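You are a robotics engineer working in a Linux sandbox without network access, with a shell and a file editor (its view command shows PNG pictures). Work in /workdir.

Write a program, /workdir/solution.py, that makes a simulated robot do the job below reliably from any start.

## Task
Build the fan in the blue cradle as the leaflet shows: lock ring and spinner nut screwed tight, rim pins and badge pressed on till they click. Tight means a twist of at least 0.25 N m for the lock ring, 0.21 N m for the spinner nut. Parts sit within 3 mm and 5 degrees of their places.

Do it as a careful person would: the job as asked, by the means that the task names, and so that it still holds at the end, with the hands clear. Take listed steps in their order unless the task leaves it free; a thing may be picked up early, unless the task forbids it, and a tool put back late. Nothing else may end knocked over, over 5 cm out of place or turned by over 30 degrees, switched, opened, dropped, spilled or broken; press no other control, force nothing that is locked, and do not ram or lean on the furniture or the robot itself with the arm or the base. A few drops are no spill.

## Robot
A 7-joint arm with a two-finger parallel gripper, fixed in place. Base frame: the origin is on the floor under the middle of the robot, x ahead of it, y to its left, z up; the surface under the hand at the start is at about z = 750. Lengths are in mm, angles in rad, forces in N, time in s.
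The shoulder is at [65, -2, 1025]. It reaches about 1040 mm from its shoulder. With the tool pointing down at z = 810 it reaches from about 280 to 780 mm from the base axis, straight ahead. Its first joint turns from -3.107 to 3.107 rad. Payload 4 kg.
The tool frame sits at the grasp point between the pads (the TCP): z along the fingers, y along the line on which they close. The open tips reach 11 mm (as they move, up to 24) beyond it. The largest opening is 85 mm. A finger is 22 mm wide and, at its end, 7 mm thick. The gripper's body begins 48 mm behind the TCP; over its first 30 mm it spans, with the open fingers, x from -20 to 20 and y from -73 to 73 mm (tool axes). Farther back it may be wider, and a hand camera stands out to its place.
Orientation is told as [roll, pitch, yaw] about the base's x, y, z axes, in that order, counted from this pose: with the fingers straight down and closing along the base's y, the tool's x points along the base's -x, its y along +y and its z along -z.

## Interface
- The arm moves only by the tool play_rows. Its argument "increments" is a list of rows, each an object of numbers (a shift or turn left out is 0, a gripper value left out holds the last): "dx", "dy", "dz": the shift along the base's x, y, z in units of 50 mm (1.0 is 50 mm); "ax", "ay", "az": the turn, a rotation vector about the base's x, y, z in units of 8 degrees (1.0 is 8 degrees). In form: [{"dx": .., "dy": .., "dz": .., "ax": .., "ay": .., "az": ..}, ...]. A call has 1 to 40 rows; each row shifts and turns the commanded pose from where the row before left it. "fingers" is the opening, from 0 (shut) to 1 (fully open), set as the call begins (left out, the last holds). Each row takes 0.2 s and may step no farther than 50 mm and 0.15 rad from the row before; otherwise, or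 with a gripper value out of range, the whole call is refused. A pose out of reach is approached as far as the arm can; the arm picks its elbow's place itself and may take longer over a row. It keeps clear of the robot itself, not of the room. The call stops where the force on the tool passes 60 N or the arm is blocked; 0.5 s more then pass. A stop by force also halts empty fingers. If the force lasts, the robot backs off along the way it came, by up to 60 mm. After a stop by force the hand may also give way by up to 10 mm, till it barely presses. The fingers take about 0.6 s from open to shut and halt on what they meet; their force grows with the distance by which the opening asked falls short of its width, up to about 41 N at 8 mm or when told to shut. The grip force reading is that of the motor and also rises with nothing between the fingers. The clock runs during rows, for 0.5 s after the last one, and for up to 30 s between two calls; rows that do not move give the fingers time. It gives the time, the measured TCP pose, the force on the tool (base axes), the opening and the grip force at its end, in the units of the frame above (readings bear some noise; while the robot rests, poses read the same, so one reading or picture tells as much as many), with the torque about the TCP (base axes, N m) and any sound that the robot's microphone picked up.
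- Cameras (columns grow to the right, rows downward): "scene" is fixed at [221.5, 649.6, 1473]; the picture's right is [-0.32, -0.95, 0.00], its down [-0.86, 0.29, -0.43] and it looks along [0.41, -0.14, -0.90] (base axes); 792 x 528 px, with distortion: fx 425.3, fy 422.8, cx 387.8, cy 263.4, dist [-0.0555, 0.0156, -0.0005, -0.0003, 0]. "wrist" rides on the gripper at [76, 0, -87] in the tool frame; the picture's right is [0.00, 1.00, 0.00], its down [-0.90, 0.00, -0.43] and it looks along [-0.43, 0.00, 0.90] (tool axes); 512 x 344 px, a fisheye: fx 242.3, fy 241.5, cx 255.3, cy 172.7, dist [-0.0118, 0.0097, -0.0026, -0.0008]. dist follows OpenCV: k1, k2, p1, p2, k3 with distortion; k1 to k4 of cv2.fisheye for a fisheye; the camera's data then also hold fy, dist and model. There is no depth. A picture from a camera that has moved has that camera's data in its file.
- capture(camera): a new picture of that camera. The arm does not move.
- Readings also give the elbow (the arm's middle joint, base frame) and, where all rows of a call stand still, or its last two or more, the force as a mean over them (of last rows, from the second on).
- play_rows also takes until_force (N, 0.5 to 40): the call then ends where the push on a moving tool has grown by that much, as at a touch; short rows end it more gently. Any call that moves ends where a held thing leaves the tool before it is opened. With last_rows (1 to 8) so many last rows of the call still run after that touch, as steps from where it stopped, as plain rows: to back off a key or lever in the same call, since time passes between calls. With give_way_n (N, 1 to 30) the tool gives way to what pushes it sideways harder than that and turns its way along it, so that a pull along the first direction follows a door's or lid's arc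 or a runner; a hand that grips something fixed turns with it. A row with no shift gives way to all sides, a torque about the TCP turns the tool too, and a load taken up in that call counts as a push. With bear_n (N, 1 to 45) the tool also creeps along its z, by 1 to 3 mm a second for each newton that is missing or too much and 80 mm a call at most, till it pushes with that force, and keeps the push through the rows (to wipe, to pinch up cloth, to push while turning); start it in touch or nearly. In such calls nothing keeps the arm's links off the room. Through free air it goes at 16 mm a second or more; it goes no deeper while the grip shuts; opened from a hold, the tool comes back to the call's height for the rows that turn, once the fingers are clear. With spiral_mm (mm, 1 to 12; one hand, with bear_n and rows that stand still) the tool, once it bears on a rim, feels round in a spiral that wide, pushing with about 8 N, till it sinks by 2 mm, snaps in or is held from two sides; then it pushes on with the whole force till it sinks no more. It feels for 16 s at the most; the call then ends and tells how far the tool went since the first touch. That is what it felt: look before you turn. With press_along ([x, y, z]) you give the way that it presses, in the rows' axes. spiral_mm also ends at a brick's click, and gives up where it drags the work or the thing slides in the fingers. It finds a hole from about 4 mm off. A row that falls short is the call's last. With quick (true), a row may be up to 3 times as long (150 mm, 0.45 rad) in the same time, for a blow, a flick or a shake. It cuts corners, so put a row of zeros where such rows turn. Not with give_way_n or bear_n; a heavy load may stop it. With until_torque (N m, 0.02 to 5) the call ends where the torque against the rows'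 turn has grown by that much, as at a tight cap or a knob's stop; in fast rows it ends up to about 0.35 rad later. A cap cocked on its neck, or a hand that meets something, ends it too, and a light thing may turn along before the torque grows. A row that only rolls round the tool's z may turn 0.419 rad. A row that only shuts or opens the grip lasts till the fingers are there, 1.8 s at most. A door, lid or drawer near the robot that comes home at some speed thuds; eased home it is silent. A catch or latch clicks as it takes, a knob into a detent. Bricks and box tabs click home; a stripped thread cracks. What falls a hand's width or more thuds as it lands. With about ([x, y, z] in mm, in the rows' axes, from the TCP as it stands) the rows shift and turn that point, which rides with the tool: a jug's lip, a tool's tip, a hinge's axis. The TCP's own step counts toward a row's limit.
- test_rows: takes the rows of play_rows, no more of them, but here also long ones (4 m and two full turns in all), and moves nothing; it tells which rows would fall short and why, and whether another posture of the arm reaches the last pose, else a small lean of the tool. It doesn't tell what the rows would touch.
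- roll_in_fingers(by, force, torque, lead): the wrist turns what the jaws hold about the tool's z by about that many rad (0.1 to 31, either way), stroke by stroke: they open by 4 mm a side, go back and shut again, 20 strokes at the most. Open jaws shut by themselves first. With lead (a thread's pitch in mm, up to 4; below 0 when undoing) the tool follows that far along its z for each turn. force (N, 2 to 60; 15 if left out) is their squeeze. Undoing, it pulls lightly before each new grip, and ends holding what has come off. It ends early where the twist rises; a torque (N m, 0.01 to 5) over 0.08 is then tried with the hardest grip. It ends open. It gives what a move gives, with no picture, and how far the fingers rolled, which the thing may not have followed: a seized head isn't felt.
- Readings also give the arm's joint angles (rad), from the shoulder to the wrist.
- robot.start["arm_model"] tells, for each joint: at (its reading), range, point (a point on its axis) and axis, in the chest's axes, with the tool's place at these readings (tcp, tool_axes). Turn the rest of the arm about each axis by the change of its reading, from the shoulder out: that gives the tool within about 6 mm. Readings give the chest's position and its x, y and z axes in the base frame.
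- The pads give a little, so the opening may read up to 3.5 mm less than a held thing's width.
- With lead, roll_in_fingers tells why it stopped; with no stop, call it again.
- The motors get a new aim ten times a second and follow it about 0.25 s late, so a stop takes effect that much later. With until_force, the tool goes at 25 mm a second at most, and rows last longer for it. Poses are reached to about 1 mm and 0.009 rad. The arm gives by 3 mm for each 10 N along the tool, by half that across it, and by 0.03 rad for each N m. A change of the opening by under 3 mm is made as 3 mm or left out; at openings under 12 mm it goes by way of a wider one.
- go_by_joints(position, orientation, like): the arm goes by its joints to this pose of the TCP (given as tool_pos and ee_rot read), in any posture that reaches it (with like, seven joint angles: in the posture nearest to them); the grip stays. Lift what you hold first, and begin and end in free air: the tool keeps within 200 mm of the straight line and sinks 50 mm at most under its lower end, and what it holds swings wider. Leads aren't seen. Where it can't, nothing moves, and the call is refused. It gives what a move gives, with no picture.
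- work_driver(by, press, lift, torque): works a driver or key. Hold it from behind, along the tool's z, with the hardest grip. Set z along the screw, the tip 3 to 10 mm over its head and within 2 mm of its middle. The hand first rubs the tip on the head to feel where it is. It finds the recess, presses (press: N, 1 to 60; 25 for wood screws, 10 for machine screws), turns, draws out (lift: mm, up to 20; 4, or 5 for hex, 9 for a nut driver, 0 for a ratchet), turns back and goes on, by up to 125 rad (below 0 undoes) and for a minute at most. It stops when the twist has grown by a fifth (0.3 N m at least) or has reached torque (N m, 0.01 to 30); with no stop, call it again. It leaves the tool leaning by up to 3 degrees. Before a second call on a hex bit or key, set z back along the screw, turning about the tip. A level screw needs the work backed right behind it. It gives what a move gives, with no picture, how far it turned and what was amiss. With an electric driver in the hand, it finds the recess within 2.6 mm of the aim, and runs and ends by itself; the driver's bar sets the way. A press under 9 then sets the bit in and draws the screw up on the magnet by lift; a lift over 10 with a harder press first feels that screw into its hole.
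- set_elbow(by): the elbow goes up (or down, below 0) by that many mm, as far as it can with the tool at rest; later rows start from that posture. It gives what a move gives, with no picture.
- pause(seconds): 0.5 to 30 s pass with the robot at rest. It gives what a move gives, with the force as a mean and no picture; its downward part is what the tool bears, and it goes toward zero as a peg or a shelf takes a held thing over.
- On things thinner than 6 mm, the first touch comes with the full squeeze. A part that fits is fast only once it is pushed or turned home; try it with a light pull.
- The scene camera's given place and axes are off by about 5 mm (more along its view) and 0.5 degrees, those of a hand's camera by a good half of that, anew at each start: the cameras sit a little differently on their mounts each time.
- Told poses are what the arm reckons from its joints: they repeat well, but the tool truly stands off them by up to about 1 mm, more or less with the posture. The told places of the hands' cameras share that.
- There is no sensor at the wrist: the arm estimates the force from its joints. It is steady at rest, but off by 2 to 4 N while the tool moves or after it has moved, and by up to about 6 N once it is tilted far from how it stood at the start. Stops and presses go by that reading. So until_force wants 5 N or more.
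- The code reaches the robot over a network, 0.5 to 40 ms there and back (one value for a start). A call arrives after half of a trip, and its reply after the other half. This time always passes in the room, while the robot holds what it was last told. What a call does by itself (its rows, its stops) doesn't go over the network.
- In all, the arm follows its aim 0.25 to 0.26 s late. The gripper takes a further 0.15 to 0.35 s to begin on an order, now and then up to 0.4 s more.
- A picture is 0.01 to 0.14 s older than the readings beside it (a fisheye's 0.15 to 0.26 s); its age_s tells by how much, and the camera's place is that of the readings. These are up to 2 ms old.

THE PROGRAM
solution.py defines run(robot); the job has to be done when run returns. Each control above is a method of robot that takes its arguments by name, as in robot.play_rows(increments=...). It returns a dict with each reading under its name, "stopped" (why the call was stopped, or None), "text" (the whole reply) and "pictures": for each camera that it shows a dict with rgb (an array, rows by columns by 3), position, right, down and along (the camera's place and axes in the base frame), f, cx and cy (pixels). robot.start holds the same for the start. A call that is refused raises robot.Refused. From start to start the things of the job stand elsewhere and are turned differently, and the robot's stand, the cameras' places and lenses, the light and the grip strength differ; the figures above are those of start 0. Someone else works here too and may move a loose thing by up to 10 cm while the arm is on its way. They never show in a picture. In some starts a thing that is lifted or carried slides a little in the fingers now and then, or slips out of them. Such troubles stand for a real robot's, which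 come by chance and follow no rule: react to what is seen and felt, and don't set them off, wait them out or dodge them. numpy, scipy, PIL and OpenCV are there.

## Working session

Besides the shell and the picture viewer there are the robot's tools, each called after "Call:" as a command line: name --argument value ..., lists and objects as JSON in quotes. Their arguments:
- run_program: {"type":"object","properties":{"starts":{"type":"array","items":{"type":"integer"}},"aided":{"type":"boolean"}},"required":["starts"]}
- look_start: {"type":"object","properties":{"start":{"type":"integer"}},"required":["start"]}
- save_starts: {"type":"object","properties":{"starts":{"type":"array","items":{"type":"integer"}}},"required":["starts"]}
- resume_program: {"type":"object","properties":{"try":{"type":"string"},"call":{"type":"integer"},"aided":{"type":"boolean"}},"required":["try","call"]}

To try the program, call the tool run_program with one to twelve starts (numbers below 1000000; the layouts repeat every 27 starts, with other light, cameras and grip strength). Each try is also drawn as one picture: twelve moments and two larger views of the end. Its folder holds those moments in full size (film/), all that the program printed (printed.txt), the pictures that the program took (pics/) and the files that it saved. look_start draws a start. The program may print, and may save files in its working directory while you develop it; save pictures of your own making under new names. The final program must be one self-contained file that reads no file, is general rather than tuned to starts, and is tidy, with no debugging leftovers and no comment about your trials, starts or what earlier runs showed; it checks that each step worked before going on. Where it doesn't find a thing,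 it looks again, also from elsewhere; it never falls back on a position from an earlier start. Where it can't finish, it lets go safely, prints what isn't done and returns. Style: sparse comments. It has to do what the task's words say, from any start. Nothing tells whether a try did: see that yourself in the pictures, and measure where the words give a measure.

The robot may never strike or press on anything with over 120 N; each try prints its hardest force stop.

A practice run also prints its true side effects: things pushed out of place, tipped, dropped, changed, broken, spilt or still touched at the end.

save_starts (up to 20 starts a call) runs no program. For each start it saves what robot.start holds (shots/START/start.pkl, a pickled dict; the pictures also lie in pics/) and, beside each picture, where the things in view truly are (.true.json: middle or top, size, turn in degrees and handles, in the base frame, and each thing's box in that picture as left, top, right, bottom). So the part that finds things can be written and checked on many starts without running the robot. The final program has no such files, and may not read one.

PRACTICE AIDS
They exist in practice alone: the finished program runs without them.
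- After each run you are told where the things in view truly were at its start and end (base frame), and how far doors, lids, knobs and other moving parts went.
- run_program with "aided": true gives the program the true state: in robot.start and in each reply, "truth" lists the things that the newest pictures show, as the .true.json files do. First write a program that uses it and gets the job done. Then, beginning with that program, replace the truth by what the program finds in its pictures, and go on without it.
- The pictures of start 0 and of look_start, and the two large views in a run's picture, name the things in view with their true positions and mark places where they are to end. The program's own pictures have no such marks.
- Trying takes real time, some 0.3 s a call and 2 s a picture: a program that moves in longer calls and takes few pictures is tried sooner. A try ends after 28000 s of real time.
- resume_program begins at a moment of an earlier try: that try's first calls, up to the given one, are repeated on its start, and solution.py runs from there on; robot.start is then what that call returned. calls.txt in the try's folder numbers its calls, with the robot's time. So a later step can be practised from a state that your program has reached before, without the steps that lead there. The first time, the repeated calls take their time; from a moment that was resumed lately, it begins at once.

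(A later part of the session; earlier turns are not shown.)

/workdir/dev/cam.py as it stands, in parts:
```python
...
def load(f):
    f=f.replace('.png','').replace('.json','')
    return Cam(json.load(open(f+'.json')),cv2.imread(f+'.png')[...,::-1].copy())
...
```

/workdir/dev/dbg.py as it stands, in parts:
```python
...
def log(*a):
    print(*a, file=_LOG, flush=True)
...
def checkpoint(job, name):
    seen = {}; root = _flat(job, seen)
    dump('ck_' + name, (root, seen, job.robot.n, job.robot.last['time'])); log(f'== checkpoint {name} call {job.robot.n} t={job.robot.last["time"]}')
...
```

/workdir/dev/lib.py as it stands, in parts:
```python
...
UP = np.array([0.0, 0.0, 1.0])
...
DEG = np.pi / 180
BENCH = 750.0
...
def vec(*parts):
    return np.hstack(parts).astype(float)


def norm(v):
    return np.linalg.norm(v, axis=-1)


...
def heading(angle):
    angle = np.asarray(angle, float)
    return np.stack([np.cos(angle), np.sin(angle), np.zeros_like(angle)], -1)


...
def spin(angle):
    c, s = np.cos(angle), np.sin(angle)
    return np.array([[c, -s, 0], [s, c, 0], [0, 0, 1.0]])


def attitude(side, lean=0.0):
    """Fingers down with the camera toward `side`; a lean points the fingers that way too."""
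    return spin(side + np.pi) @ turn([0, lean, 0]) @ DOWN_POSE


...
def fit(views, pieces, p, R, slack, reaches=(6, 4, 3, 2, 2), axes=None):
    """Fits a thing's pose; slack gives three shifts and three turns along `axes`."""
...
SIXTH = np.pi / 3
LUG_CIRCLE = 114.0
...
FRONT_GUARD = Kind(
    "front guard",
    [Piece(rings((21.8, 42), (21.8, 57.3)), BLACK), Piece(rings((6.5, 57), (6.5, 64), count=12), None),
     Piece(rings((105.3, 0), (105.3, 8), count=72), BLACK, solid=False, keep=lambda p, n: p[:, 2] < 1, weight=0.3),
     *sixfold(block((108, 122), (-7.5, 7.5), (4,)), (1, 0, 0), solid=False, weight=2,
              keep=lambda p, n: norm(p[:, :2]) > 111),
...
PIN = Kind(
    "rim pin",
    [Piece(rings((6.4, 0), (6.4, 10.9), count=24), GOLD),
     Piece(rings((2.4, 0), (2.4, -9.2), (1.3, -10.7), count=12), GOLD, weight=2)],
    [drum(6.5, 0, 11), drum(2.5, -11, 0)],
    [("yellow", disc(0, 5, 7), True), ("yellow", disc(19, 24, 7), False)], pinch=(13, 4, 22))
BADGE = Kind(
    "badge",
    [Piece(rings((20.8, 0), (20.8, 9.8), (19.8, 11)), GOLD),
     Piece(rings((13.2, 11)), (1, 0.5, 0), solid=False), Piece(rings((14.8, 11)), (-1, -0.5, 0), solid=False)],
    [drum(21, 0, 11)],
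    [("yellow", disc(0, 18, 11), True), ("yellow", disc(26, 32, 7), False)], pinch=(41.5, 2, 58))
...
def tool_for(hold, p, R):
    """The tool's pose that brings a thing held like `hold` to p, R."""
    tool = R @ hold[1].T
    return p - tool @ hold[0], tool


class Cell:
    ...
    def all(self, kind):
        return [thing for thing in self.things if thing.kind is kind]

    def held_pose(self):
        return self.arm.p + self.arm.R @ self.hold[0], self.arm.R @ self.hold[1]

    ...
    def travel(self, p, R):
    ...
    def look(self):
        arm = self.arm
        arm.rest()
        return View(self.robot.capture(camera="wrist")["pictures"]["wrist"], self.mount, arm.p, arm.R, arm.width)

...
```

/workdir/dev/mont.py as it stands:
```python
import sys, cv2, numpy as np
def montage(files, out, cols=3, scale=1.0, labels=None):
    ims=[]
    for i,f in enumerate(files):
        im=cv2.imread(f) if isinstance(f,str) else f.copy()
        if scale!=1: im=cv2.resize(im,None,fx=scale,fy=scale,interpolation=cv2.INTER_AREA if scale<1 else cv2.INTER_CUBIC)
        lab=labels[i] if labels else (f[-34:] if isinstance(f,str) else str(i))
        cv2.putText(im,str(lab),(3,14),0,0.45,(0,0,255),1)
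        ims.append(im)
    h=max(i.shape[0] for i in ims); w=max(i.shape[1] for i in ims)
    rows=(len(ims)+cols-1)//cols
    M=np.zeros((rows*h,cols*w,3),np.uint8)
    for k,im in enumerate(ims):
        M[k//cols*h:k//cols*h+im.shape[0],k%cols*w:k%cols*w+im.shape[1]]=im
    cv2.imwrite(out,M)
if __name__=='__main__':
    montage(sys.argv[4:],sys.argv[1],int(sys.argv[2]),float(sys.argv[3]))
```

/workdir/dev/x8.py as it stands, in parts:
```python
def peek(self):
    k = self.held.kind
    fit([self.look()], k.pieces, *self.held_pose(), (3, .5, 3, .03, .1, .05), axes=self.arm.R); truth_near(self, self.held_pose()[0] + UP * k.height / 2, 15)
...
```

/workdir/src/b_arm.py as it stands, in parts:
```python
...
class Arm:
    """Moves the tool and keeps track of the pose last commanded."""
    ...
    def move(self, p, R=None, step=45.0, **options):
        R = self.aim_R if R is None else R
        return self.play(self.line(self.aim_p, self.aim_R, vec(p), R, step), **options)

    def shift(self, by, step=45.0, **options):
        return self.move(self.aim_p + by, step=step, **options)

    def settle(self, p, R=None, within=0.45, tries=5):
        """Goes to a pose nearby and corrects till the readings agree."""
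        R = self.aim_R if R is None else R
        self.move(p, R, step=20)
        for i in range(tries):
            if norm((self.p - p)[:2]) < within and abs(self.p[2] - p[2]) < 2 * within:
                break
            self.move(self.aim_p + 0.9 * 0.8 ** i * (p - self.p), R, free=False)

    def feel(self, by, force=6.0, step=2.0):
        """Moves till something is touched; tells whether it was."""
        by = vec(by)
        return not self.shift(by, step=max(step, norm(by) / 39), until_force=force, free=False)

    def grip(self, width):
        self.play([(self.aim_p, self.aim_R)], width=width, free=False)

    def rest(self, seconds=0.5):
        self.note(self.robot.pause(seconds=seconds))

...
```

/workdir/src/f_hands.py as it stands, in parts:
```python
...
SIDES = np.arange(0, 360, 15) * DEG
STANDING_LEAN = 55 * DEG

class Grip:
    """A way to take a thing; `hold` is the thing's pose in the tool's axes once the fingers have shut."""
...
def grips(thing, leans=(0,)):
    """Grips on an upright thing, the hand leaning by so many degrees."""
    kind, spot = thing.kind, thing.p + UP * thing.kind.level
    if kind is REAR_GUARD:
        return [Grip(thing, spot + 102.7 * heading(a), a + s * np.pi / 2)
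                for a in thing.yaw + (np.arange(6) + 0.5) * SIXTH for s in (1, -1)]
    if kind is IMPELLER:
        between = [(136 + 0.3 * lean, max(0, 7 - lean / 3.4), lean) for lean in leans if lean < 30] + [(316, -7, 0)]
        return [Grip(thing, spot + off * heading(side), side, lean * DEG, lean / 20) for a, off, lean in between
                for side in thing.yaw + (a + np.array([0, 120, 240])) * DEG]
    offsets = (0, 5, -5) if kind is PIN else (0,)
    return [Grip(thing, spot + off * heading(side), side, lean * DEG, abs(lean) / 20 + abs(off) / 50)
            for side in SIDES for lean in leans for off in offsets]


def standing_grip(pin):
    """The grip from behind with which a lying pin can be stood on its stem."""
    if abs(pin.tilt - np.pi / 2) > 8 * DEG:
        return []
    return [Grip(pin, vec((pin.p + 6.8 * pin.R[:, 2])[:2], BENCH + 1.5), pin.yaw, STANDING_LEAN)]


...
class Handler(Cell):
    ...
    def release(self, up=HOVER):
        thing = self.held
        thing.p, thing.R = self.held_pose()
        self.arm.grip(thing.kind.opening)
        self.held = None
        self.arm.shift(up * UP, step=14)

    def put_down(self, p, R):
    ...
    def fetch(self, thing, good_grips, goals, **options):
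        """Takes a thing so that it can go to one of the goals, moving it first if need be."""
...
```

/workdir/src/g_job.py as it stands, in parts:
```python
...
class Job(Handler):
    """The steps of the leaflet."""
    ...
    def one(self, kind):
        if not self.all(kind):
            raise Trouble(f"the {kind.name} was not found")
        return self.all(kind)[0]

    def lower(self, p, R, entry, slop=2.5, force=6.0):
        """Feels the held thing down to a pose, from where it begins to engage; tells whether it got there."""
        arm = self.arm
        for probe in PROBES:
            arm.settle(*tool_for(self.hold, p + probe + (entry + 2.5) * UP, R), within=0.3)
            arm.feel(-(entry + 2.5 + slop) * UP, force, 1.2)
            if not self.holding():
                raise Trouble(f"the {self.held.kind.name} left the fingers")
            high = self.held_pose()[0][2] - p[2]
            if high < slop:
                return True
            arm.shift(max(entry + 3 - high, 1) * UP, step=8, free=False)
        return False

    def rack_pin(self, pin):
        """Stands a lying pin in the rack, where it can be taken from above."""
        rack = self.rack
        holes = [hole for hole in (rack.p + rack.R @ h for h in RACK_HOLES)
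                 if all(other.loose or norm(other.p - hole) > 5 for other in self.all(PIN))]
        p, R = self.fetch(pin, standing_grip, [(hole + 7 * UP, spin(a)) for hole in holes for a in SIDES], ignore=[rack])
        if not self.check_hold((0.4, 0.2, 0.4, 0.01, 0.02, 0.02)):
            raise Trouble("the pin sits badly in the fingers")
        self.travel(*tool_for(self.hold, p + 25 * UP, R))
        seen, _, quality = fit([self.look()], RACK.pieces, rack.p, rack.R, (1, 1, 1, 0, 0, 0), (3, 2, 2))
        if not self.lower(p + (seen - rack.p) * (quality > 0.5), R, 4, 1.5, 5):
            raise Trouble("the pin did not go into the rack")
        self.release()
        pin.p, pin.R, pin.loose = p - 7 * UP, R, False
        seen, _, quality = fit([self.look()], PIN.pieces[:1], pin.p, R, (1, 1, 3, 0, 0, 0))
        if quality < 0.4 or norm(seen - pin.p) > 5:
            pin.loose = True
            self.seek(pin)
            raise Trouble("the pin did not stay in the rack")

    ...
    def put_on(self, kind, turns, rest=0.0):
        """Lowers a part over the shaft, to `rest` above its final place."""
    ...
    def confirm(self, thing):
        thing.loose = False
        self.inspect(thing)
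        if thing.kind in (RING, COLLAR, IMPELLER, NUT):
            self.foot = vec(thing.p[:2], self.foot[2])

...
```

```bash
cd /workdir && cat dev/build.sh dev/dbg.py dev/spy2.py dev/x8.py dev/x10.py dev/show.sh; ls runs | tail -12
```

```text
#!/bin/bash
# usage: build.sh [experiment.py ...]
cd /workdir
cat src/*.py > dev/lib.py
if [ -n "$1" ]; then cat src/*.py dev/dbg.py "$@" > solution.py; else cp dev/lib.py solution.py; fi
python -m py_compile solution.py


# ==== dev helpers
import pickle as _pk, time as _time, json as _json, os as _os, traceback as _tb
np.set_printoptions(precision=2, suppress=True, linewidth=200)
_LOG = open('log.txt', 'w')
def log(*a):
    print(*a, file=_LOG, flush=True)
def dump(name, obj):
    _pk.dump(obj, open(name + '.pkl', 'wb'))
_KEYS = ('time', 'tool_pos', 'ee_rot', 'force', 'wrist_torque', 'width', 'grip_force', 'joint angles', 'elbow', 'chest position', 'chest axes', 'truth')
class Spy:
    def __init__(self, robot, n=0):
        self._r, self.n, self.start, self.Refused = robot, n, robot.start, robot.Refused
        self.truth = robot.start.get('truth'); self.last = robot.start
    def __getattr__(self, name):
        f = getattr(self._r, name)
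        def call(**k):
            self.n += 1
            try: r = f(**k)
            except self.Refused as e:
                log(f'  #{self.n} {name} REFUSED {e}'); raise
            if r.get('truth'): self.truth = r['truth']
            if 'tool_pos' in r: self.last = r
            extra = [l for l in r['text'].split('\n') if l.split(':')[0] not in _KEYS and not l.startswith(('mean force', 'picture', 'wrist', 'scene', 'joints allow'))]
            opts = {a: (round(b, 2) if isinstance(b, float) else b) for a, b in k.items() if a not in ('increments', 'like', 'position', 'orientation')}
            if name != 'capture' and (name != 'pause' or extra):
                log(f"  #{self.n} {name[:4]}{len(k.get('increments', ''))or''} {opts or ''} t{r.get('time')} p{r.get('tool_pos')} f{r.get('mean force', r.get('force'))} m{r.get('wrist_torque')} w{r.get('width')} g{r.get('grip_force')}", ' | '.join(extra)[:400])
            return r
        return call
_KINDS = {k.name: k for k in list(globals().values()) if isinstance(k, Kind)}
class _P(_pk.Pickler):
    def persistent_id(self, o):
        if isinstance(o, Kind): return o.name
        if isinstance(o, Spy): return '@robot'
class _U(_pk.Unpickler):
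    def persistent_load(self, i): return self.robot if i == '@robot' else _KINDS[i]
    def find_class(self, m, n): return globals()[n] if n in globals() and isinstance(globals()[n], type) else super().find_class(m, n)
def _flat(o, seen):
    if isinstance(o, Kind): return ('@kind', o.name)
    if isinstance(o, Spy): return ('@robot',)
    if isinstance(o, View): return None
    if type(o).__name__ in globals() and hasattr(o, '__dict__') and not isinstance(o, np.ndarray):
        if id(o) not in seen:
            seen[id(o)] = None; seen[id(o)] = (type(o).__name__, {k: _flat(v, seen) for k, v in o.__dict__.items()})
        return ('@obj', id(o))
    if isinstance(o, list): return [_flat(v, seen) for v in o]
    if isinstance(o, dict): return {k: _flat(v, seen) for k, v in o.items() if k not in ('pictures',) and not isinstance(k, Kind)}
    return o
def checkpoint(job, name):
    seen = {}; root = _flat(job, seen)
    dump('ck_' + name, (root, seen, job.robot.n, job.robot.last['time'])); log(f'== checkpoint {name} call {job.robot.n} t={job.robot.last["time"]}')
def restore(robot, folder, name):
    root, seen, n, t = _pk.load(open(f'/workdir/runs/{folder}/ck_{name}.pkl', 'rb'))
    spy = Spy(robot, n); objs = {i: object.__new__(globals()[c]) for i, (c, _) in seen.items()}
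    def un(o):
        if isinstance(o, tuple) and o and isinstance(o[0], str):
            if o[0] == '@kind': return _KINDS[o[1]]
            if o[0] == '@robot': return spy
            if o[0] == '@obj': return objs[o[1]]
        if isinstance(o, list): return [un(v) for v in o]
        if isinstance(o, dict): return {k: un(v) for k, v in o.items()}
        return o
    for i, (c, d) in seen.items(): objs[i].__dict__.update(un(d))
    log('restored', name, n, t, robot.start.get('time'))
    return un(root)
_shot = [0]
def snap(view, items, tag, scale=2):
    im = cv2.resize(np.clip(view.rgb[..., ::-1], 0, 255).astype(np.uint8), None, fx=scale, fy=scale, interpolation=cv2.INTER_CUBIC)
    for pieces, p, R in items:
        m = edge_matches(view, pieces, p, R, 2)
        for a, b in zip(view.project(m[:, :3] @ R.T + p), m):
            ok = b[7] > .5 and abs((a - b[3:5]) @ b[5:7]) < .9
            cv2.circle(im, tuple(np.round(((a + .5) * scale - .5) * 8).astype(int)), 6, (0, 0, 255) if ok else (255, 0, 255), -1, cv2.LINE_AA, 3)
    _shot[0] += 1
    cv2.imwrite(f's{_shot[0]:02d}_{tag.replace(" ", "_")}.jpg', im)
TRUE = {'fan motor': MOTOR, 'dished rear guard': REAR_GUARD, 'shaft collar': COLLAR, 'small impeller': IMPELLER, 'small front guard': FRONT_GUARD,
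        'lock ring': RING, 'spinner nut': NUT, 'centre badge': BADGE, 'rim pin': PIN, 'leaflet': LEAFLET}
_J = [None]
def rel(p): c = _J[0].cradle; return ((p - c.p) @ c.R).round(1) if c else p
def _show(x):
    if isinstance(x, Thing): return f'{x.kind.name}@{rel(x.p)}y{x.yaw / DEG:.0f}t{x.tilt / DEG:.0f}'
    if isinstance(x, Kind): return x.name
    if isinstance(x, Grip): return f'grip(side {bearing(x.R[:, 0]) / DEG:.0f} lean {np.arccos(-x.R[2, 2].clip(-1, 1)) / DEG:.0f} cost {x.cost:.1f})'
    if isinstance(x, (tuple, list)): return '(' + ' '.join(filter(None, map(_show, x[:8]))) + ')' if len(x) < 14 else ''
    if isinstance(x, np.ndarray): return str(rel(x) if x.shape == (3,) and x[2] > 700 else x) if x.ndim == 1 else ''
    if isinstance(x, (float, np.floating)): return f'{x:.2f}'
    return str(x) if isinstance(x, (str, int, bool, np.bool_)) or x is None else ''
def trace(cls, *names):
    for name in names:
        def wrap_(f, name=name):
            def g(self, *a, **k):
                _J[0] = self; t = _time.process_time(); args = _show(a)
                try: r = f(self, *a, **k)
                except Trouble as e:
                    log(f'{name}{args} TROUBLE {e}'); raise
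                log(f'{name}{args} -> {_show(r)} [{_time.process_time() - t:.1f}s]'); return r
            return g
        if hasattr(cls, name): setattr(cls, name, wrap_(getattr(cls, name)))
trace(Job, 'find_cradle', 'search', 'seek', 'plan', 'plan_move', 'put_down', 'recover', 'lower', 'inspect', 'press')
_recognise, _fit = recognise, fit
def recognise(views, kind, spot, yaw, *a):
    q, t = _recognise(views, kind, spot, yaw, *a)
    if len(views) == 1 and norm(views[0].eye - spot) < 280:
        log(f'  seen {_show(t)} q{q:.2f} moved {(t.middle - spot)[:2]}'); snap(views[0], [(kind.pieces, t.p, t.R)], kind.name)
    return q, t
def fit(views, pieces, p, R, slack, *a, **k):
    p2, R2, q = _fit(views, pieces, p, R, slack, *a, **k)
    name = [n for n, kd in _KINDS.items() if kd.pieces and any(x is y for x in pieces for y in kd.pieces)]
    ax = k.get('axes', _J[0].cradle.R)
    log(f'  fit {name[0] if name else ""} at {rel(p2)} d{(p2 - p) @ ax} r{rotvec(R2 @ R.T) @ ax / DEG} q{q:.2f} -> s{_shot[0] + 1}'); snap(views[0], [(pieces, p2, R2)], 'fit ' + (name[0] if name else ''))
    return p2, R2, q
def truth_near(job, p, r=30):
    for t in job.robot.truth or []:
        if norm(vec(t['centre']) - p) < r: log('   TRUTH', t['name'], rel(vec(t['centre'])), t['yaw'], t['tilt'], t['foot_top_z'])
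def peek(self):
    k = self.held.kind
    fit([self.look()], k.pieces, *self.held_pose(), (3, .5, 3, .03, .1, .05), axes=self.arm.R); truth_near(self, self.held_pose()[0] + UP * k.height / 2, 15)
Job.peek = peek
def run(robot):
    job = Job(Spy(robot))
    try:
        job.survey(); checkpoint(job, 'survey')
        for pin in sorted(job.all(PIN), key=lambda t: -t.tilt):
            job.rack_pin(pin); truth_near(job, pin.p, 15)
        checkpoint(job, 'racked')
        job.fit_motor(); truth_near(job, job.foot + 63 * UP); checkpoint(job, 'motor')
        for k in (RING, COLLAR, IMPELLER, NUT, BADGE): job.clear_way(k)
        job.fit_rear_guard(); checkpoint(job, 'rg')
        job.screw_on(RING); checkpoint(job, 'ring')
        job.slide_on(COLLAR); job.slide_on(IMPELLER); checkpoint(job, 'imp')
        job.screw_on(NUT); checkpoint(job, 'nut')
        job.fit_front_guard(); truth_near(job, job.foot + 100 * UP, 60); checkpoint(job, 'fg')
    except Exception:
        log(_tb.format_exc())
def run(robot):
    robot.start['arm_model'] = _pk.load(open('/workdir/shots/21/start.pkl', 'rb'))['arm_model']
    arm = Arm(robot); rng = np.random.default_rng(0)
    robot.pause(seconds=.5); robot.capture(camera='wrist'); arm.grip(22); arm.rest()
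    C = vec(350.3, 216, 766); hole = arm.p + arm.R @ vec(-8.3, 0, 22) ; hole[2] = 766; log(hole)
    def state():
        r = robot.capture(camera='wrist')
        t = [t for t in r['truth'] if t['name'] == 'rim pin' and norm(vec(t['centre'][:2]) - C[:2]) < 15]
        return (t[0]['centre'][2], t[0]['tilt']) if t else None
    arm.shift(30 * UP)
    job = Job(robot); job.arm = arm; job.mount = np.array([1.3, 1.21, -.5, .00273, .00006, .00949])
    hole = fit([job.look()], PIN.pieces[:1], C, np.eye(3), (2, 2, 0, 0, 0, 0))[0]; log(hole)
    for lean, corner, side_load in ((0, 0, 0), (0, 0, .8), (-22, 1, 0), (-22, 1, .8)):
        R = attitude(15 * DEG, lean * DEG)
        p = hole + 4 * UP - R @ vec(0, 0, 24.1) if not corner else hole + 8.8 * UP - R @ vec(-11, 0, 24.1) - 5 * heading(15 * DEG)
        arm.move(p + 30 * UP, R); arm.move(p, R, step=8); out = []
        for k in range(14):
            arm.grip(0); w = arm.width; d = side_load * heading(rng.uniform(0, 7))
            arm.move(p + 6 * UP + d, R, step=3, free=False); arm.grip(22); s = state(); out.append((w, s))
            if s is None: log(lean, corner, side_load, out); return
            arm.move(p, R, step=3, free=False)
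        log(lean, corner, side_load, out); arm.shift(30 * UP)
#!/bin/bash
# compact log
grep -vE "^  #.* g[0-9.]+ $|set_ \{'by'|^search\(|^plan(_move)?\(.*grip\(side.*\]$|^put_down.*None" /workdir/runs/$1/log.txt | sed -E 's/stopped in row ([0-9]+): the force on the tool changed by as much as was asked.*/TOUCH@\1/; s/np\.float64//g; s/ \{\}$//; s/ m\[[^]]*\]//; s/ \[[0-9.]+s\]$//; s/ +/ /g; s/\[ /[/g; s/\. / /g; s/ \]/]/g' | cut -c1-${2:-200}
016_start3
017_start3
018_start10
018_start21
019_start10
019_start21
020_start21
021_start21
022_start21
023_start21
024_start21
025_start21
```

View /workdir/start0/pics/000_scene.png

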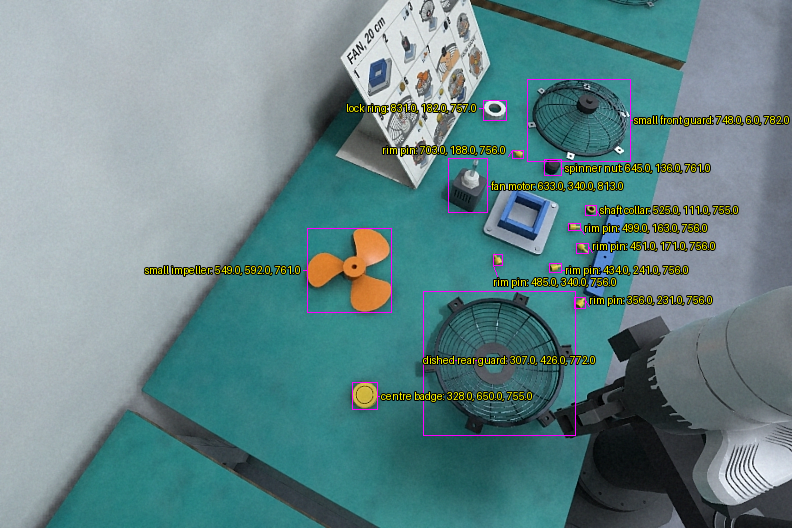

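```bash
cd /workdir && python - <<'E'
import re
s=open('src/b_arm.py').read()
a=s.index('    def settle(');b=s.index('    def feel(')
s=s[:a]+s[b:]
open('src/b_arm.py','w').write(s)
for f in ('src/f_hands.py','src/g_job.py'):
    s=open(f).read()
    s=s.replace(', within=0.3)',')').replace('arm.settle(','arm.move(')
    open(f,'w').write(s)
E
grep -n "arm.move(" src/f_hands.py src/g_job.py
cat > dev/x10.py <<'E'
def run(robot):
    robot.start['arm_model'] = _pk.load(open('/workdir/shots/21/start.pkl', 'rb'))['arm_model']
    arm = Arm(robot); rng = np.random.default_rng(0)
    robot.pause(seconds=.5); robot.capture(camera='wrist'); arm.grip(22); arm.rest()
    C = vec(350.3, 216, 766)
    def state():
        r = robot.capture(camera='wrist')
        t = [t for t in r['truth'] if t['name'] == 'rim pin' and norm(vec(t['centre'][:2]) - C[:2]) < 15]
        return (t[0]['centre'][2], t[0]['tilt']) if t else None
    arm.shift(30 * UP)
    job = Job(robot); job.arm = arm; job.mount = np.array([1.3, 1.21, -.5, .00273, .00006, .00949])
    hole = fit([job.look()], PIN.pieces[:1], C, np.eye(3), (2, 2, 0, 0, 0, 0))[0]; log(hole)
    R = attitude(15 * DEG, 0)
    p = hole + 4 * UP - R @ vec(0, 0, 24.1)
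    arm.move(p + 30 * UP, R); arm.move(p, R, step=8)
    for h, side_load, cage in ((0.8, .7, 0), (2.5, .7, 0), (4, .7, 14.5), (4, .7, 0), (6, .7, 14.5), (6, .7, 0)):
        out = []
        for k in range(14):
            arm.grip(0); w = arm.width; d = side_load * heading(rng.uniform(0, 7)); z0 = arm.p[2]
            arm.move(p + h * UP + d, R, step=3, free=False); z1 = arm.p[2]; f = arm.force.copy()
            if cage: arm.grip(cage); arm.rest()
            arm.grip(22); s = state(); out.append((round(z1 - z0, 1), s))
            if s is None: log(h, side_load, cage, out); return
            arm.move(p, R, step=3, free=False)
        log(h, side_load, cage, ' '.join(map(str, out)))
E
dev/build.sh dev/x10.py
```

```text
src/f_hands.py:132:        arm.move(grip.p + 22 * UP, grip.R)
src/f_hands.py:135:        arm.move(grip.p, grip.R)
src/f_hands.py:154:        self.arm.move(*tool_for(self.hold, p + 8 * UP, R))
src/g_job.py:29:            arm.move(*tool_for(self.hold, p + probe + (entry + 2.5) * UP, R))
src/g_job.py:104:        arm.move(*tool_for(self.hold, p + (entry + 4) * UP, R), step=8, until_force=8)
```

Call:
resume_program --try "021_start21" --call 136 --aided true

```text
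start 21: the program ran to its end; ended at 442 s after 301 calls; force stops 1, the hardest at 60 N; side effects: none; picture: runs/026_start21/film.png
truly, at the start (base frame, mm): fan motor middle [298.0, 346.0, 813.0], turned 19.0 degrees; dished rear guard middle [118.0, 551.0, 772.0], turned -43.0 degrees; shaft collar middle [904.0, 226.0, 755.0], turned 165.0 degrees; small impeller middle [387.0, 646.0, 761.0], turned -51.0 degrees; small front guard middle [617.0, 38.0, 782.0], turned 89.0 degrees; lock ring middle [519.0, 516.0, 757.0], turned 34.0 degrees; spinner nut middle [457.0, 244.0, 761.0], turned 122.0 degrees; centre badge middle [402.0, 825.0, 755.0], turned -35.0 degrees; rim pin middle [562.0, 411.0, 756.0], turned 81.0 degrees; rim pin middle [469.0, 357.0, 760.0], turned -46.0 degrees; rim pin middle [417.0, 215.0, 756.0], turned -61.0 degrees; rim pin middle [172.0, 354.0, 756.0], turned 83.0 degrees; rim pin middle [259.0, 428.0, 756.0], turned -21.0 degrees; rim pin middle [453.0, 182.0, 756.0], turned -54.0 degrees
truly, at the end (base frame, mm): fan motor middle [298.0, 346.0, 813.0], turned 19.0 degrees; dished rear guard middle [118.0, 551.0, 772.0], turned -43.0 degrees; shaft collar middle [904.0, 226.0, 755.0], turned 165.0 degrees; small impeller middle [387.0, 646.0, 761.0], turned -51.0 degrees; small front guard middle [617.0, 38.0, 782.0], turned 89.0 degrees; lock ring middle [519.0, 516.0, 757.0], turned 34.0 degrees; spinner nut middle [457.0, 244.0, 761.0], turned 122.0 degrees; centre badge middle [402.0, 825.0, 755.0], turned -35.0 degrees; rim pin middle [368.0, 218.0, 789.0], turned 172.0 degrees; rim pin middle [326.0, 239.0, 766.0], turned 30.0 degrees; rim pin middle [417.0, 215.0, 756.0], turned -61.0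 degrees; rim pin middle [172.0, 354.0, 756.0], turned 83.0 degrees; rim pin middle [259.0, 428.0, 756.0], turned -21.0 degrees; rim pin middle [453.0, 182.0, 756.0], turned -54.0 degrees
```

```bash
cd /workdir && cat runs/026*/log.txt
```

```text
[349.24 215.72 766.  ]
0.8 0.7 0 (np.float64(1.3), (766.0, 0)) (np.float64(1.2), (766.0, 0)) (np.float64(1.2), (766.0, 0)) (np.float64(1.2), (766.0, 0)) (np.float64(0.9), (766.0, 0)) (np.float64(1.2), (766.0, 0)) (np.float64(1.2), (766.0, 0)) (np.float64(1.0), (766.0, 0)) (np.float64(1.1), (766.0, 0)) (np.float64(1.1), (766.0, 0)) (np.float64(0.9), (766.0, 0)) (np.float64(1.0), (766.0, 0)) (np.float64(1.1), (766.0, 0)) (np.float64(0.9), (766.0, 0))
2.5 0.7 0 (np.float64(2.4), (772.0, 30)) (np.float64(2.1), (771.0, 27)) (np.float64(1.9), (766.0, 0)) (np.float64(1.7), (766.0, 0)) (np.float64(2.4), (766.0, 0)) (np.float64(2.0), (766.0, 0)) (np.float64(2.0), (766.0, 0)) (np.float64(2.5), (766.0, 0)) (np.float64(2.0), (766.0, 0)) (np.float64(2.2), (766.0, 0)) (np.float64(1.8), (766.0, 0)) (np.float64(1.8), (766.0, 0)) (np.float64(1.9), (766.0, 0)) (np.float64(2.1), (766.0, 0))
4 0.7 14.5 (np.float64(4.0), (766.0, 0)) (np.float64(3.7), (766.0, 0)) (np.float64(3.7), (766.0, 0)) (np.float64(3.8), (766.0, 0)) (np.float64(3.8), (766.0, 0)) (np.float64(4.6), (766.0, 0)) (np.float64(3.5), (766.0, 0)) (np.float64(4.0), (766.0, 0)) (np.float64(3.8), (766.0, 0)) (np.float64(3.2), (766.0, 0)) (np.float64(3.9), (766.0, 0)) (np.float64(4.0), (766.0, 0)) (np.float64(4.3), (766.0, 0)) (np.float64(3.4), (766.0, 0))
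4 0.7 0 [(np.float64(3.8), (766.0, 0)), (np.float64(3.3), (766.0, 0)), (np.float64(3.7), (766.0, 0)), (np.float64(3.7), (768.0, 11)), (np.float64(3.8), (766.0, 0)), (np.float64(3.9), (766.0, 0)), (np.float64(3.1), (766.0, 0)), (np.float64(4.2), (766.0, 0)), (np.float64(4.0), (766.0, 0)), (np.float64(3.7), (766.0, 0)), (np.float64(3.8), None)]
```

```bash
cd /workdir && python - <<'E'
s=open('dev/x10.py').read()
a=s.index("    R = attitude(15 * DEG, 0)")
s=s[:a]+'''    for lean, h, side_load, cage, n in ((0, 6, .7, 14.5, 24), (-22, 6, .7, 14.5, 30)):
        R = attitude(15 * DEG, lean * DEG)
        p = hole + 4 * UP - R @ vec(0, 0, 24.1) if not lean else hole + 8.8 * UP - R @ vec(-11, 0, 24.1) - 5 * heading(15 * DEG)
        arm.move(p + 30 * UP, R); arm.move(p, R, step=8); out = []
        for k in range(n):
            arm.grip(0); w = arm.width; d = side_load * heading(rng.uniform(0, 7)); z0 = arm.p[2]
            arm.move(p + h * UP + d, R, step=3, free=False); z1 = arm.p[2]; f = arm.force.copy()
            if cage: arm.grip(cage); w1 = arm.width; arm.rest()
            arm.grip(22); s = state(); out.append('ok' if s == (766.0, 0) else (float(round(z1 - z0, 1)), s))
            if s is None: log(h, side_load, cage, out); return
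            arm.move(p, R, step=3, free=False)
        log(lean, h, side_load, cage, w, w1, ' '.join(map(str, out))); arm.shift(30 * UP)
'''
open('dev/x10.py','w').write(s)
E
dev/build.sh dev/x10.py
```

```text
(no output)
```

Call:
resume_program --try "021_start21" --call 136 --aided true

```text
start 21: the program ran to its end; ended at 414 s after 228 calls; force stops 1, the hardest at 140 N; side effects: none; picture: runs/027_start21/film.png
truly, at the start (base frame, mm): fan motor middle [298.0, 346.0, 813.0], turned 19.0 degrees; dished rear guard middle [118.0, 551.0, 772.0], turned -43.0 degrees; shaft collar middle [904.0, 226.0, 755.0], turned 165.0 degrees; small impeller middle [387.0, 646.0, 761.0], turned -51.0 degrees; small front guard middle [617.0, 38.0, 782.0], turned 89.0 degrees; lock ring middle [519.0, 516.0, 757.0], turned 34.0 degrees; spinner nut middle [457.0, 244.0, 761.0], turned 122.0 degrees; centre badge middle [402.0, 825.0, 755.0], turned -35.0 degrees; rim pin middle [562.0, 411.0, 756.0], turned 81.0 degrees; rim pin middle [469.0, 357.0, 760.0], turned -46.0 degrees; rim pin middle [417.0, 215.0, 756.0], turned -61.0 degrees; rim pin middle [172.0, 354.0, 756.0], turned 83.0 degrees; rim pin middle [259.0, 428.0, 756.0], turned -21.0 degrees; rim pin middle [453.0, 182.0, 756.0], turned -54.0 degrees
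truly, at the end (base frame, mm): fan motor middle [298.0, 346.0, 813.0], turned 19.0 degrees; dished rear guard middle [118.0, 551.0, 772.0], turned -43.0 degrees; shaft collar middle [904.0, 226.0, 755.0], turned 165.0 degrees; small impeller middle [387.0, 646.0, 761.0], turned -51.0 degrees; small front guard middle [617.0, 38.0, 782.0], turned 89.0 degrees; lock ring middle [519.0, 516.0, 757.0], turned 34.0 degrees; spinner nut middle [457.0, 244.0, 761.0], turned 122.0 degrees; centre badge middle [402.0, 825.0, 755.0], turned -35.0 degrees; rim pin middle [305.0, 199.0, 757.0], turned 149.0 degrees; rim pin middle [326.0, 239.0, 766.0], turned 30.0 degrees; rim pin middle [417.0, 215.0, 756.0], turned -61.0 degrees; rim pin middle [172.0, 354.0, 756.0], turned 83.0 degrees; rim pin middle [259.0, 428.0, 756.0], turned -21.0 degrees; rim pin middle [453.0, 182.0, 756.0], turned -54.0 degrees
```

```bash
cd /workdir && cat runs/027*/log.txt
```

```text
[349.24 215.72 766.  ]
0 6 0.7 14.5 12.3 14.4 ok ok ok ok ok ok ok ok ok ok ok ok ok ok ok ok ok ok ok ok ok ok ok ok
6 0.7 14.5 ['ok', 'ok', 'ok', 'ok', (5.1, (772.0, 30)), (4.6, (773.0, 90)), (6.2, None)]
```

```bash
cd /workdir && python - <<'E'
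s=open('src/f_hands.py').read()
s=s.replace('STANDING_LEAN = 55 * DEG','STANDING_LEAN = 60 * DEG')
s=s.replace('pin.p + 6.8 * pin.R[:, 2]','pin.p + 8.2 * pin.R[:, 2]')
s=s.replace('''    offsets = (0, 5, -5) if kind is PIN else (0,)
    return [Grip(thing, spot + off * heading(side), side, lean * DEG, abs(lean) / 20 + abs(off) / 50)
            for side in SIDES for lean in leans for off in offsets]
''','''    if kind is PIN:
        return [Grip(thing, spot + off * heading(side), side, lean * DEG, abs(lean) / 20)
                for side in thing.yaw + SIDES[::3] for lean in (0, 12, -12) for off in (5, -5)]
    return [Grip(thing, spot, side, lean * DEG, lean / 20) for side in SIDES for lean in leans]
''')
s=s.replace('''        thing.p, thing.R = self.held_pose()
        self.arm.grip(thing.kind.opening)
''','''        thing.p, thing.R = self.held_pose()
        # Easing the squeeze first keeps light parts from springing away.
        self.arm.grip(max(self.arm.width, thing.kind.width) + 1)
        self.arm.grip(thing.kind.opening)
''')
open('src/f_hands.py','w').write(s)
s=open('src/g_job.py').read()
s=s.replace("[(hole + 7 * UP, spin(a)) for hole in holes for a in SIDES]","[(hole + 3.5 * UP, spin(a)) for hole in holes for a in SIDES]")
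s=s.replace("R, 4, 1.5, 5):","R, 7.5, 2.5, 5):")
s=s.replace("pin.p, pin.R, pin.loose = p - 7 * UP, R, False","pin.p, pin.R, pin.loose = p - 3.5 * UP, rack.R, False")
s+='''
    def press(self, depth):
        """Pushes down in small steps till something clicks; tells whether it did."""
        arm = self.arm
        arm.heard = ""
        while "heard" not in arm.heard and arm.p[2] > depth and arm.force[2] < self.idle + 44:
            if not arm.shift(-1.2 * UP, free=False):
                break
        return "heard" in arm.heard

    def fit_pin(self, lug):
        arm, guard = self.arm, self.one(FRONT_GUARD)
        pin = [pin for pin in self.all(PIN) if not pin.loose and pin.p[2] < BENCH + 30][0]
        side = guard.yaw + lug * SIXTH
        hole = guard.p + guard.R @ vec(LUG_CIRCLE * heading(lug * SIXTH)[:2], 4)
        p, R = self.fetch(pin, grips, [(hole, spin(side + a)) for a in SIDES[::3]])
        self.travel(*tool_for(self.hold, p + 28 * UP, R))
        view = self.look()
        q, Q, quality = fit([view], PIN.pieces, *self.held_pose(), (1, 0.2, 0.5, 0.01, 0.03, 0), axes=arm.R)
        seen, _, quality = fit([view], FRONT_GUARD.pieces[3 + lug::6], guard.p, guard.R, (2, 2, 0.4, 0, 0, 0), (5, 3, 2, 2))
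        p = p + seen - guard.p
        self.hold = (q - arm.p) @ arm.R, arm.R.T @ Q
        arm.move(*tool_for(self.hold, p + 14 * UP, R), step=8)
        self.idle = arm.force[2]
        self.lower(p + 5 * UP, R, 6, 3)
        self.peek()
        self.press(arm.p[2] - 15)
        self.peek()
        self.release()
        self.peek()

    def fit_badge(self):
        badge = self.put_on(BADGE, SIDES[::2], 1.0)
        self.press(self.arm.p[2] - 5)
        self.release()
        self.confirm(badge)
'''
open('src/g_job.py','w').write(s)
s=open('dev/x8.py').read()
s=s.replace("checkpoint(job, 'fg')","checkpoint(job, 'fg')")
open('dev/x8.py','w').write(s)
E
sed -n 1,40p dev/t15.py; dev/build.sh dev/spy2.py dev/x8.py
```

```text
import sys,pickle,json,os; os.chdir('/tmp'); sys.path.insert(0,'/workdir')
import solution as S
from solution import *
class Rb:
    Refused=Exception
    def __init__(s,n): s.start=pickle.load(open(f'/workdir/shots/{n}/start.pkl','rb'))
lay=pickle.load(open('/workdir/dev/lay.pkl','rb'))
def world(s):
    job=Job(Rb(s)); C,a=lay[s]; a=45*round(a/45)*DEG; C=vec(C,BENCH)
    job.cradle=Thing(CRADLE,C,spin(a)); job.rack=Thing(RACK,C+spin(a)@RACK_AT,spin(a)); job.things=[job.cradle,job.rack]
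    R=spin(a)@turn([0,26*DEG,0]); job.things.append(Thing(LEAFLET,C+spin(a)@vec(205,-120,0)+96*R[:,0],R))
    for t in json.load(open(f'/workdir/shots/{s}/pics/000_scene.true.json'))['things']:
        k=TRUE[t['name']]; y=t['yaw']*DEG; c=vec(t['centre'])
        if k is LEAFLET: continue
        if k is IMPELLER: c=c+spin(y)@vec(-6.3,4.6,0)
        if k is PIN:
            if 100<t['tilt']<150: y+=2.6
            c=c-5.5*heading(y)*np.sin(t['tilt']*DEG)
        job.things.append(Thing(k,*resting(k,c,y,t['tilt']*DEG*(k is PIN))))
    g=np.array([C+spin(a)@vec(u,v,0) for u in range(-180,300,25) for v in range(-450,451,25)]); job.spots=g
    S._J[0]=job
    return job
if __name__=='__main__':
  import time
  for s in [int(x) for x in sys.argv[1:]] or [x for x in range(27) if x in lay]:
    job=world(s); out=''; t0=time.time(); rack=job.rack
    holes=[rack.p+rack.R@h for h in RACK_HOLES]; todo=job.all(PIN)
    for rnd in range(3):
      for pin in list(todo):
        for k in range(2):
            pl=job.plan(pin,standing_grip(pin),[(h+6*UP,spin(a)) for h in holes for a in SIDES],ignore=[rack])
            if pl:
                pin.p,pin.R,pin.loose=pl[1][0]-6*UP,pl[1][1],False; holes=[h for h in holes if norm(h-pin.p)>1]; todo.remove(pin); out+='R'; break
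            pl=job.plan_move(pin,standing_grip)
            if not pl: out+='x'; break
            out+='m'; t=Thing(PIN,*pl[1]); pin.p,pin.R=resting(PIN,t.middle,t.yaw,np.pi/2)
    print(s,out,[rel(p.p).tolist() for p in todo],round(time.time()-t0))
```

Call:
run_program --starts '[21]' --aided true

```text
start 21: the program ran to its end; ended at 308 s after 213 calls; force stops 0; side effects: none; picture: runs/028_start21/film.png
truly, at the start (base frame, mm): fan motor middle [298.0, 346.0, 813.0], turned 19.0 degrees; dished rear guard middle [118.0, 551.0, 772.0], turned -43.0 degrees; shaft collar middle [904.0, 226.0, 755.0], turned 165.0 degrees; small impeller middle [387.0, 646.0, 761.0], turned -51.0 degrees; small front guard middle [617.0, 38.0, 782.0], turned 89.0 degrees; lock ring middle [519.0, 516.0, 757.0], turned 34.0 degrees; spinner nut middle [457.0, 244.0, 761.0], turned 122.0 degrees; centre badge middle [402.0, 825.0, 755.0], turned -35.0 degrees; rim pin middle [562.0, 411.0, 756.0], turned 81.0 degrees; rim pin middle [469.0, 357.0, 760.0], turned -46.0 degrees; rim pin middle [417.0, 215.0, 756.0], turned -61.0 degrees; rim pin middle [172.0, 354.0, 756.0], turned 83.0 degrees; rim pin middle [259.0, 428.0, 756.0], turned -21.0 degrees; rim pin middle [453.0, 182.0, 756.0], turned -54.0 degrees
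truly, at the end (base frame, mm): fan motor middle [298.0, 346.0, 813.0], turned 19.0 degrees; dished rear guard middle [118.0, 551.0, 772.0], turned -43.0 degrees; shaft collar middle [904.0, 226.0, 755.0], turned 165.0 degrees; small impeller middle [387.0, 646.0, 761.0], turned -51.0 degrees; small front guard middle [617.0, 38.0, 782.0], turned 89.0 degrees; lock ring middle [519.0, 516.0, 757.0], turned 34.0 degrees; spinner nut middle [457.0, 244.0, 761.0], turned 122.0 degrees; centre badge middle [402.0, 825.0, 755.0], turned -35.0 degrees; rim pin middle [351.0, 216.0, 766.0], turned -28.0 degrees; rim pin middle [326.0, 240.0, 766.0], turned 30.0 degrees; rim pin middle [417.0, 215.0, 756.0], turned -61.0 degrees; rim pin middle [172.0, 354.0, 756.0], turned 83.0 degrees; rim pin middle [488.0, 312.0, 756.0], turned 39.0 degrees; rim pin middle [453.0, 182.0, 756.0], turned -54.0 degrees; leaflet middle [738.0, 521.0, 883.0], turned -42.0 degrees
```

```bash
cd /workdir && dev/show.sh 028_start21 | tail -45
```

```text
plan(rim pin@[14.3 -69.3 12]y-252t129 ()) -> None
 seen rim pin@[13.9 -68.9 10.1]y-251t111 q0.95 moved [-0.2 -0.84]
 #58 play10 {'until_force': 5} t100.6 p[512.0, 318.0, 775.6] f[-1.5, 4.6, 1.9] w12.9 g42.6 TOUCH@10
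 seen rim pin@[24.2 -111.6 6.5]y-248t90 q0.93 moved [-1.38 3.84]
 fit rim pin at [24.1 -111.3 46.2] d[0.07 -0.01 0.05] r[0.01 0.3 -0.02] q0.78 -> s3
 fit rack at [-169.9 -0.3 0.2] d[0.11 -0.26 0.2] r[0 0 0.] q0.76 -> s4
lower([-169.9 -51.3 19.7] 7.50 2.50 5) -> True
 fit rim pin at [-170.6 -51.4 15.4] d[-0.56 -0.4 -0.6] r[0 0 0.] q0.94 -> s5
 TRUTH rim pin [-169.8 -50.8 16] 30.0 0 [755.0, 777.0]
 seen rim pin@[118.3 -97.1 6.5]y83t90 q0.95 moved [-0.43 -0.48]
 #95 play10 {'until_force': 5} t151.8 p[562.0, 413.8, 775.1] f[0.7, 3.6, 2.0] w12.9 g42.6 TOUCH@10
 seen rim pin@[124.7 -90.5 6.5]y-246t90 q0.97 moved [2.65 1.22]
 fit rim pin at [124.7 -89.6 46.7] d[0.03 0.51 0.03] r[-0.42 0.16 0.96] q0.76 -> s8
 fit rack at [-170.1 -0.2 0.3] d[-0.07 -0.21 0.34] r[0 0 0.] q0.85 -> s9
lower([-170.1 -85.2 19.8] 7.50 2.50 5) -> True
 fit rim pin at [-170.8 -84.9 15] d[-0.79 0.11 -0.96] r[0 0 0.] q0.94 -> s10
 TRUTH rim pin [-169.1 -85.5 16] -28.0 0 [755.0, 777.0]
 seen rim pin@[-84.6 129.3 6.5]y-21t90 q0.97 moved [0.23 0.22]
 #135 play10 {'until_force': 5} t207.7 p[491.8, 306.8, 775.7] f[-0.4, 1.9, 1.3] w12.9 g43.2 TOUCH@10
 seen rim pin@[-5.8 -120.2 11]y-231t180 q0.97 moved [-0.4 -0.34]
plan(rim pin@[-5.8 -120.2 11]y-231t180 ()) -> None
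 seen rim pin@[-5 -115.2 6.5]y-231t90 q0.92 moved [0.43 -0.22]
 seen rim pin@[-4.9 -115.3 6.5]y-232t90 q0.94 moved [0.17 -0.02]
 #160 play10 {'until_force': 5} t239.9 p[491.2, 308.2, 774.5] f[-2.2, 1.7, 2.8] w12.3 g42.6 TOUCH@10
 seen rim pin@[-5.4 -118.8 11]y-230t180 q1.00 moved [-1 0.2]
plan(rim pin@[-5.4 -118.8 11]y-230t180 ()) -> None
 seen rim pin@[-4.6 -113.6 6.5]y-231t90 q0.91 moved [0.33 -0.04]
 seen rim pin@[-4.5 -113.7 6.5]y-231t90 q0.93 moved [0.13 -0.03]
 #185 play10 {'until_force': 5} t272.6 p[491.3, 307.4, 775.6] f[0.3, 2.7, 2.3] w12.3 g42.5 TOUCH@10
 seen rim pin@[-5.8 -119.8 11]y-231t180 q1.00 moved [-0.42 -0.43]
plan(rim pin@[-5.8 -119.8 11]y-231t180 ()) -> None
 seen rim pin@[-5.3 -114.5 6.5]y-231t90 q0.89 moved [0.08 -0.21]
 seen rim pin@[-4.9 -114.4 6.5]y-231t90 q0.96 moved [0.23 0.36]
 #210 play10 {'until_force': 5} t304.6 p[491.7, 306.9, 775.2] f[-0.8, 0.8, 0.8] w12.3 g42.8 TOUCH@9
Traceback (most recent call last):
 File "solution.py", line 1388, in run
 job.rack_pin(pin); truth_near(job, pin.p, 15)
 ~~~~~~~~~~~~^^^^^
 File "solution.py", line 1133, in rack_pin
 p, R = self.fetch(pin, standing_grip, [(hole + 3.5 * UP, spin(a)) for hole in holes for a in SIDES], ignore=[rack])
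 ~~~~~~~~~~^^^^^^^^^^^^^^^^^^^^^^^^^^^^^^^^^^^^^^^^^^^^^^^^^^^^^^^^^^^^^^^^^^^^^^^^^^^^^^^^^^^^^^^^^^^^^^^^^^
 File "solution.py", line 1081, in fetch
 raise Trouble(f"the {thing.kind.name} cannot be reached")
<run_path>.Trouble: the rim pin cannot be reached
```

```bash
cd /workdir && ls runs/028_start21/s*.jpg | head -30; python dev/mont.py /tmp/m.png 2 0.7 runs/028_start21/s12* runs/028_start21/s13* runs/028_start21/s07* runs/028_start21/s08*
```

```text
runs/028_start21/s01_rim_pin.jpg
runs/028_start21/s02_rim_pin.jpg
runs/028_start21/s03_fit_rim_pin.jpg
runs/028_start21/s04_fit_rack.jpg
runs/028_start21/s05_fit_rim_pin.jpg
runs/028_start21/s06_rim_pin.jpg
runs/028_start21/s07_rim_pin.jpg
runs/028_start21/s08_fit_rim_pin.jpg
runs/028_start21/s09_fit_rack.jpg
runs/028_start21/s10_fit_rim_pin.jpg
runs/028_start21/s11_rim_pin.jpg
runs/028_start21/s12_rim_pin.jpg
runs/028_start21/s13_rim_pin.jpg
runs/028_start21/s14_rim_pin.jpg
runs/028_start21/s15_rim_pin.jpg
runs/028_start21/s16_rim_pin.jpg
runs/028_start21/s17_rim_pin.jpg
runs/028_start21/s18_rim_pin.jpg
runs/028_start21/s19_rim_pin.jpg
runs/028_start21/s20_rim_pin.jpg
```

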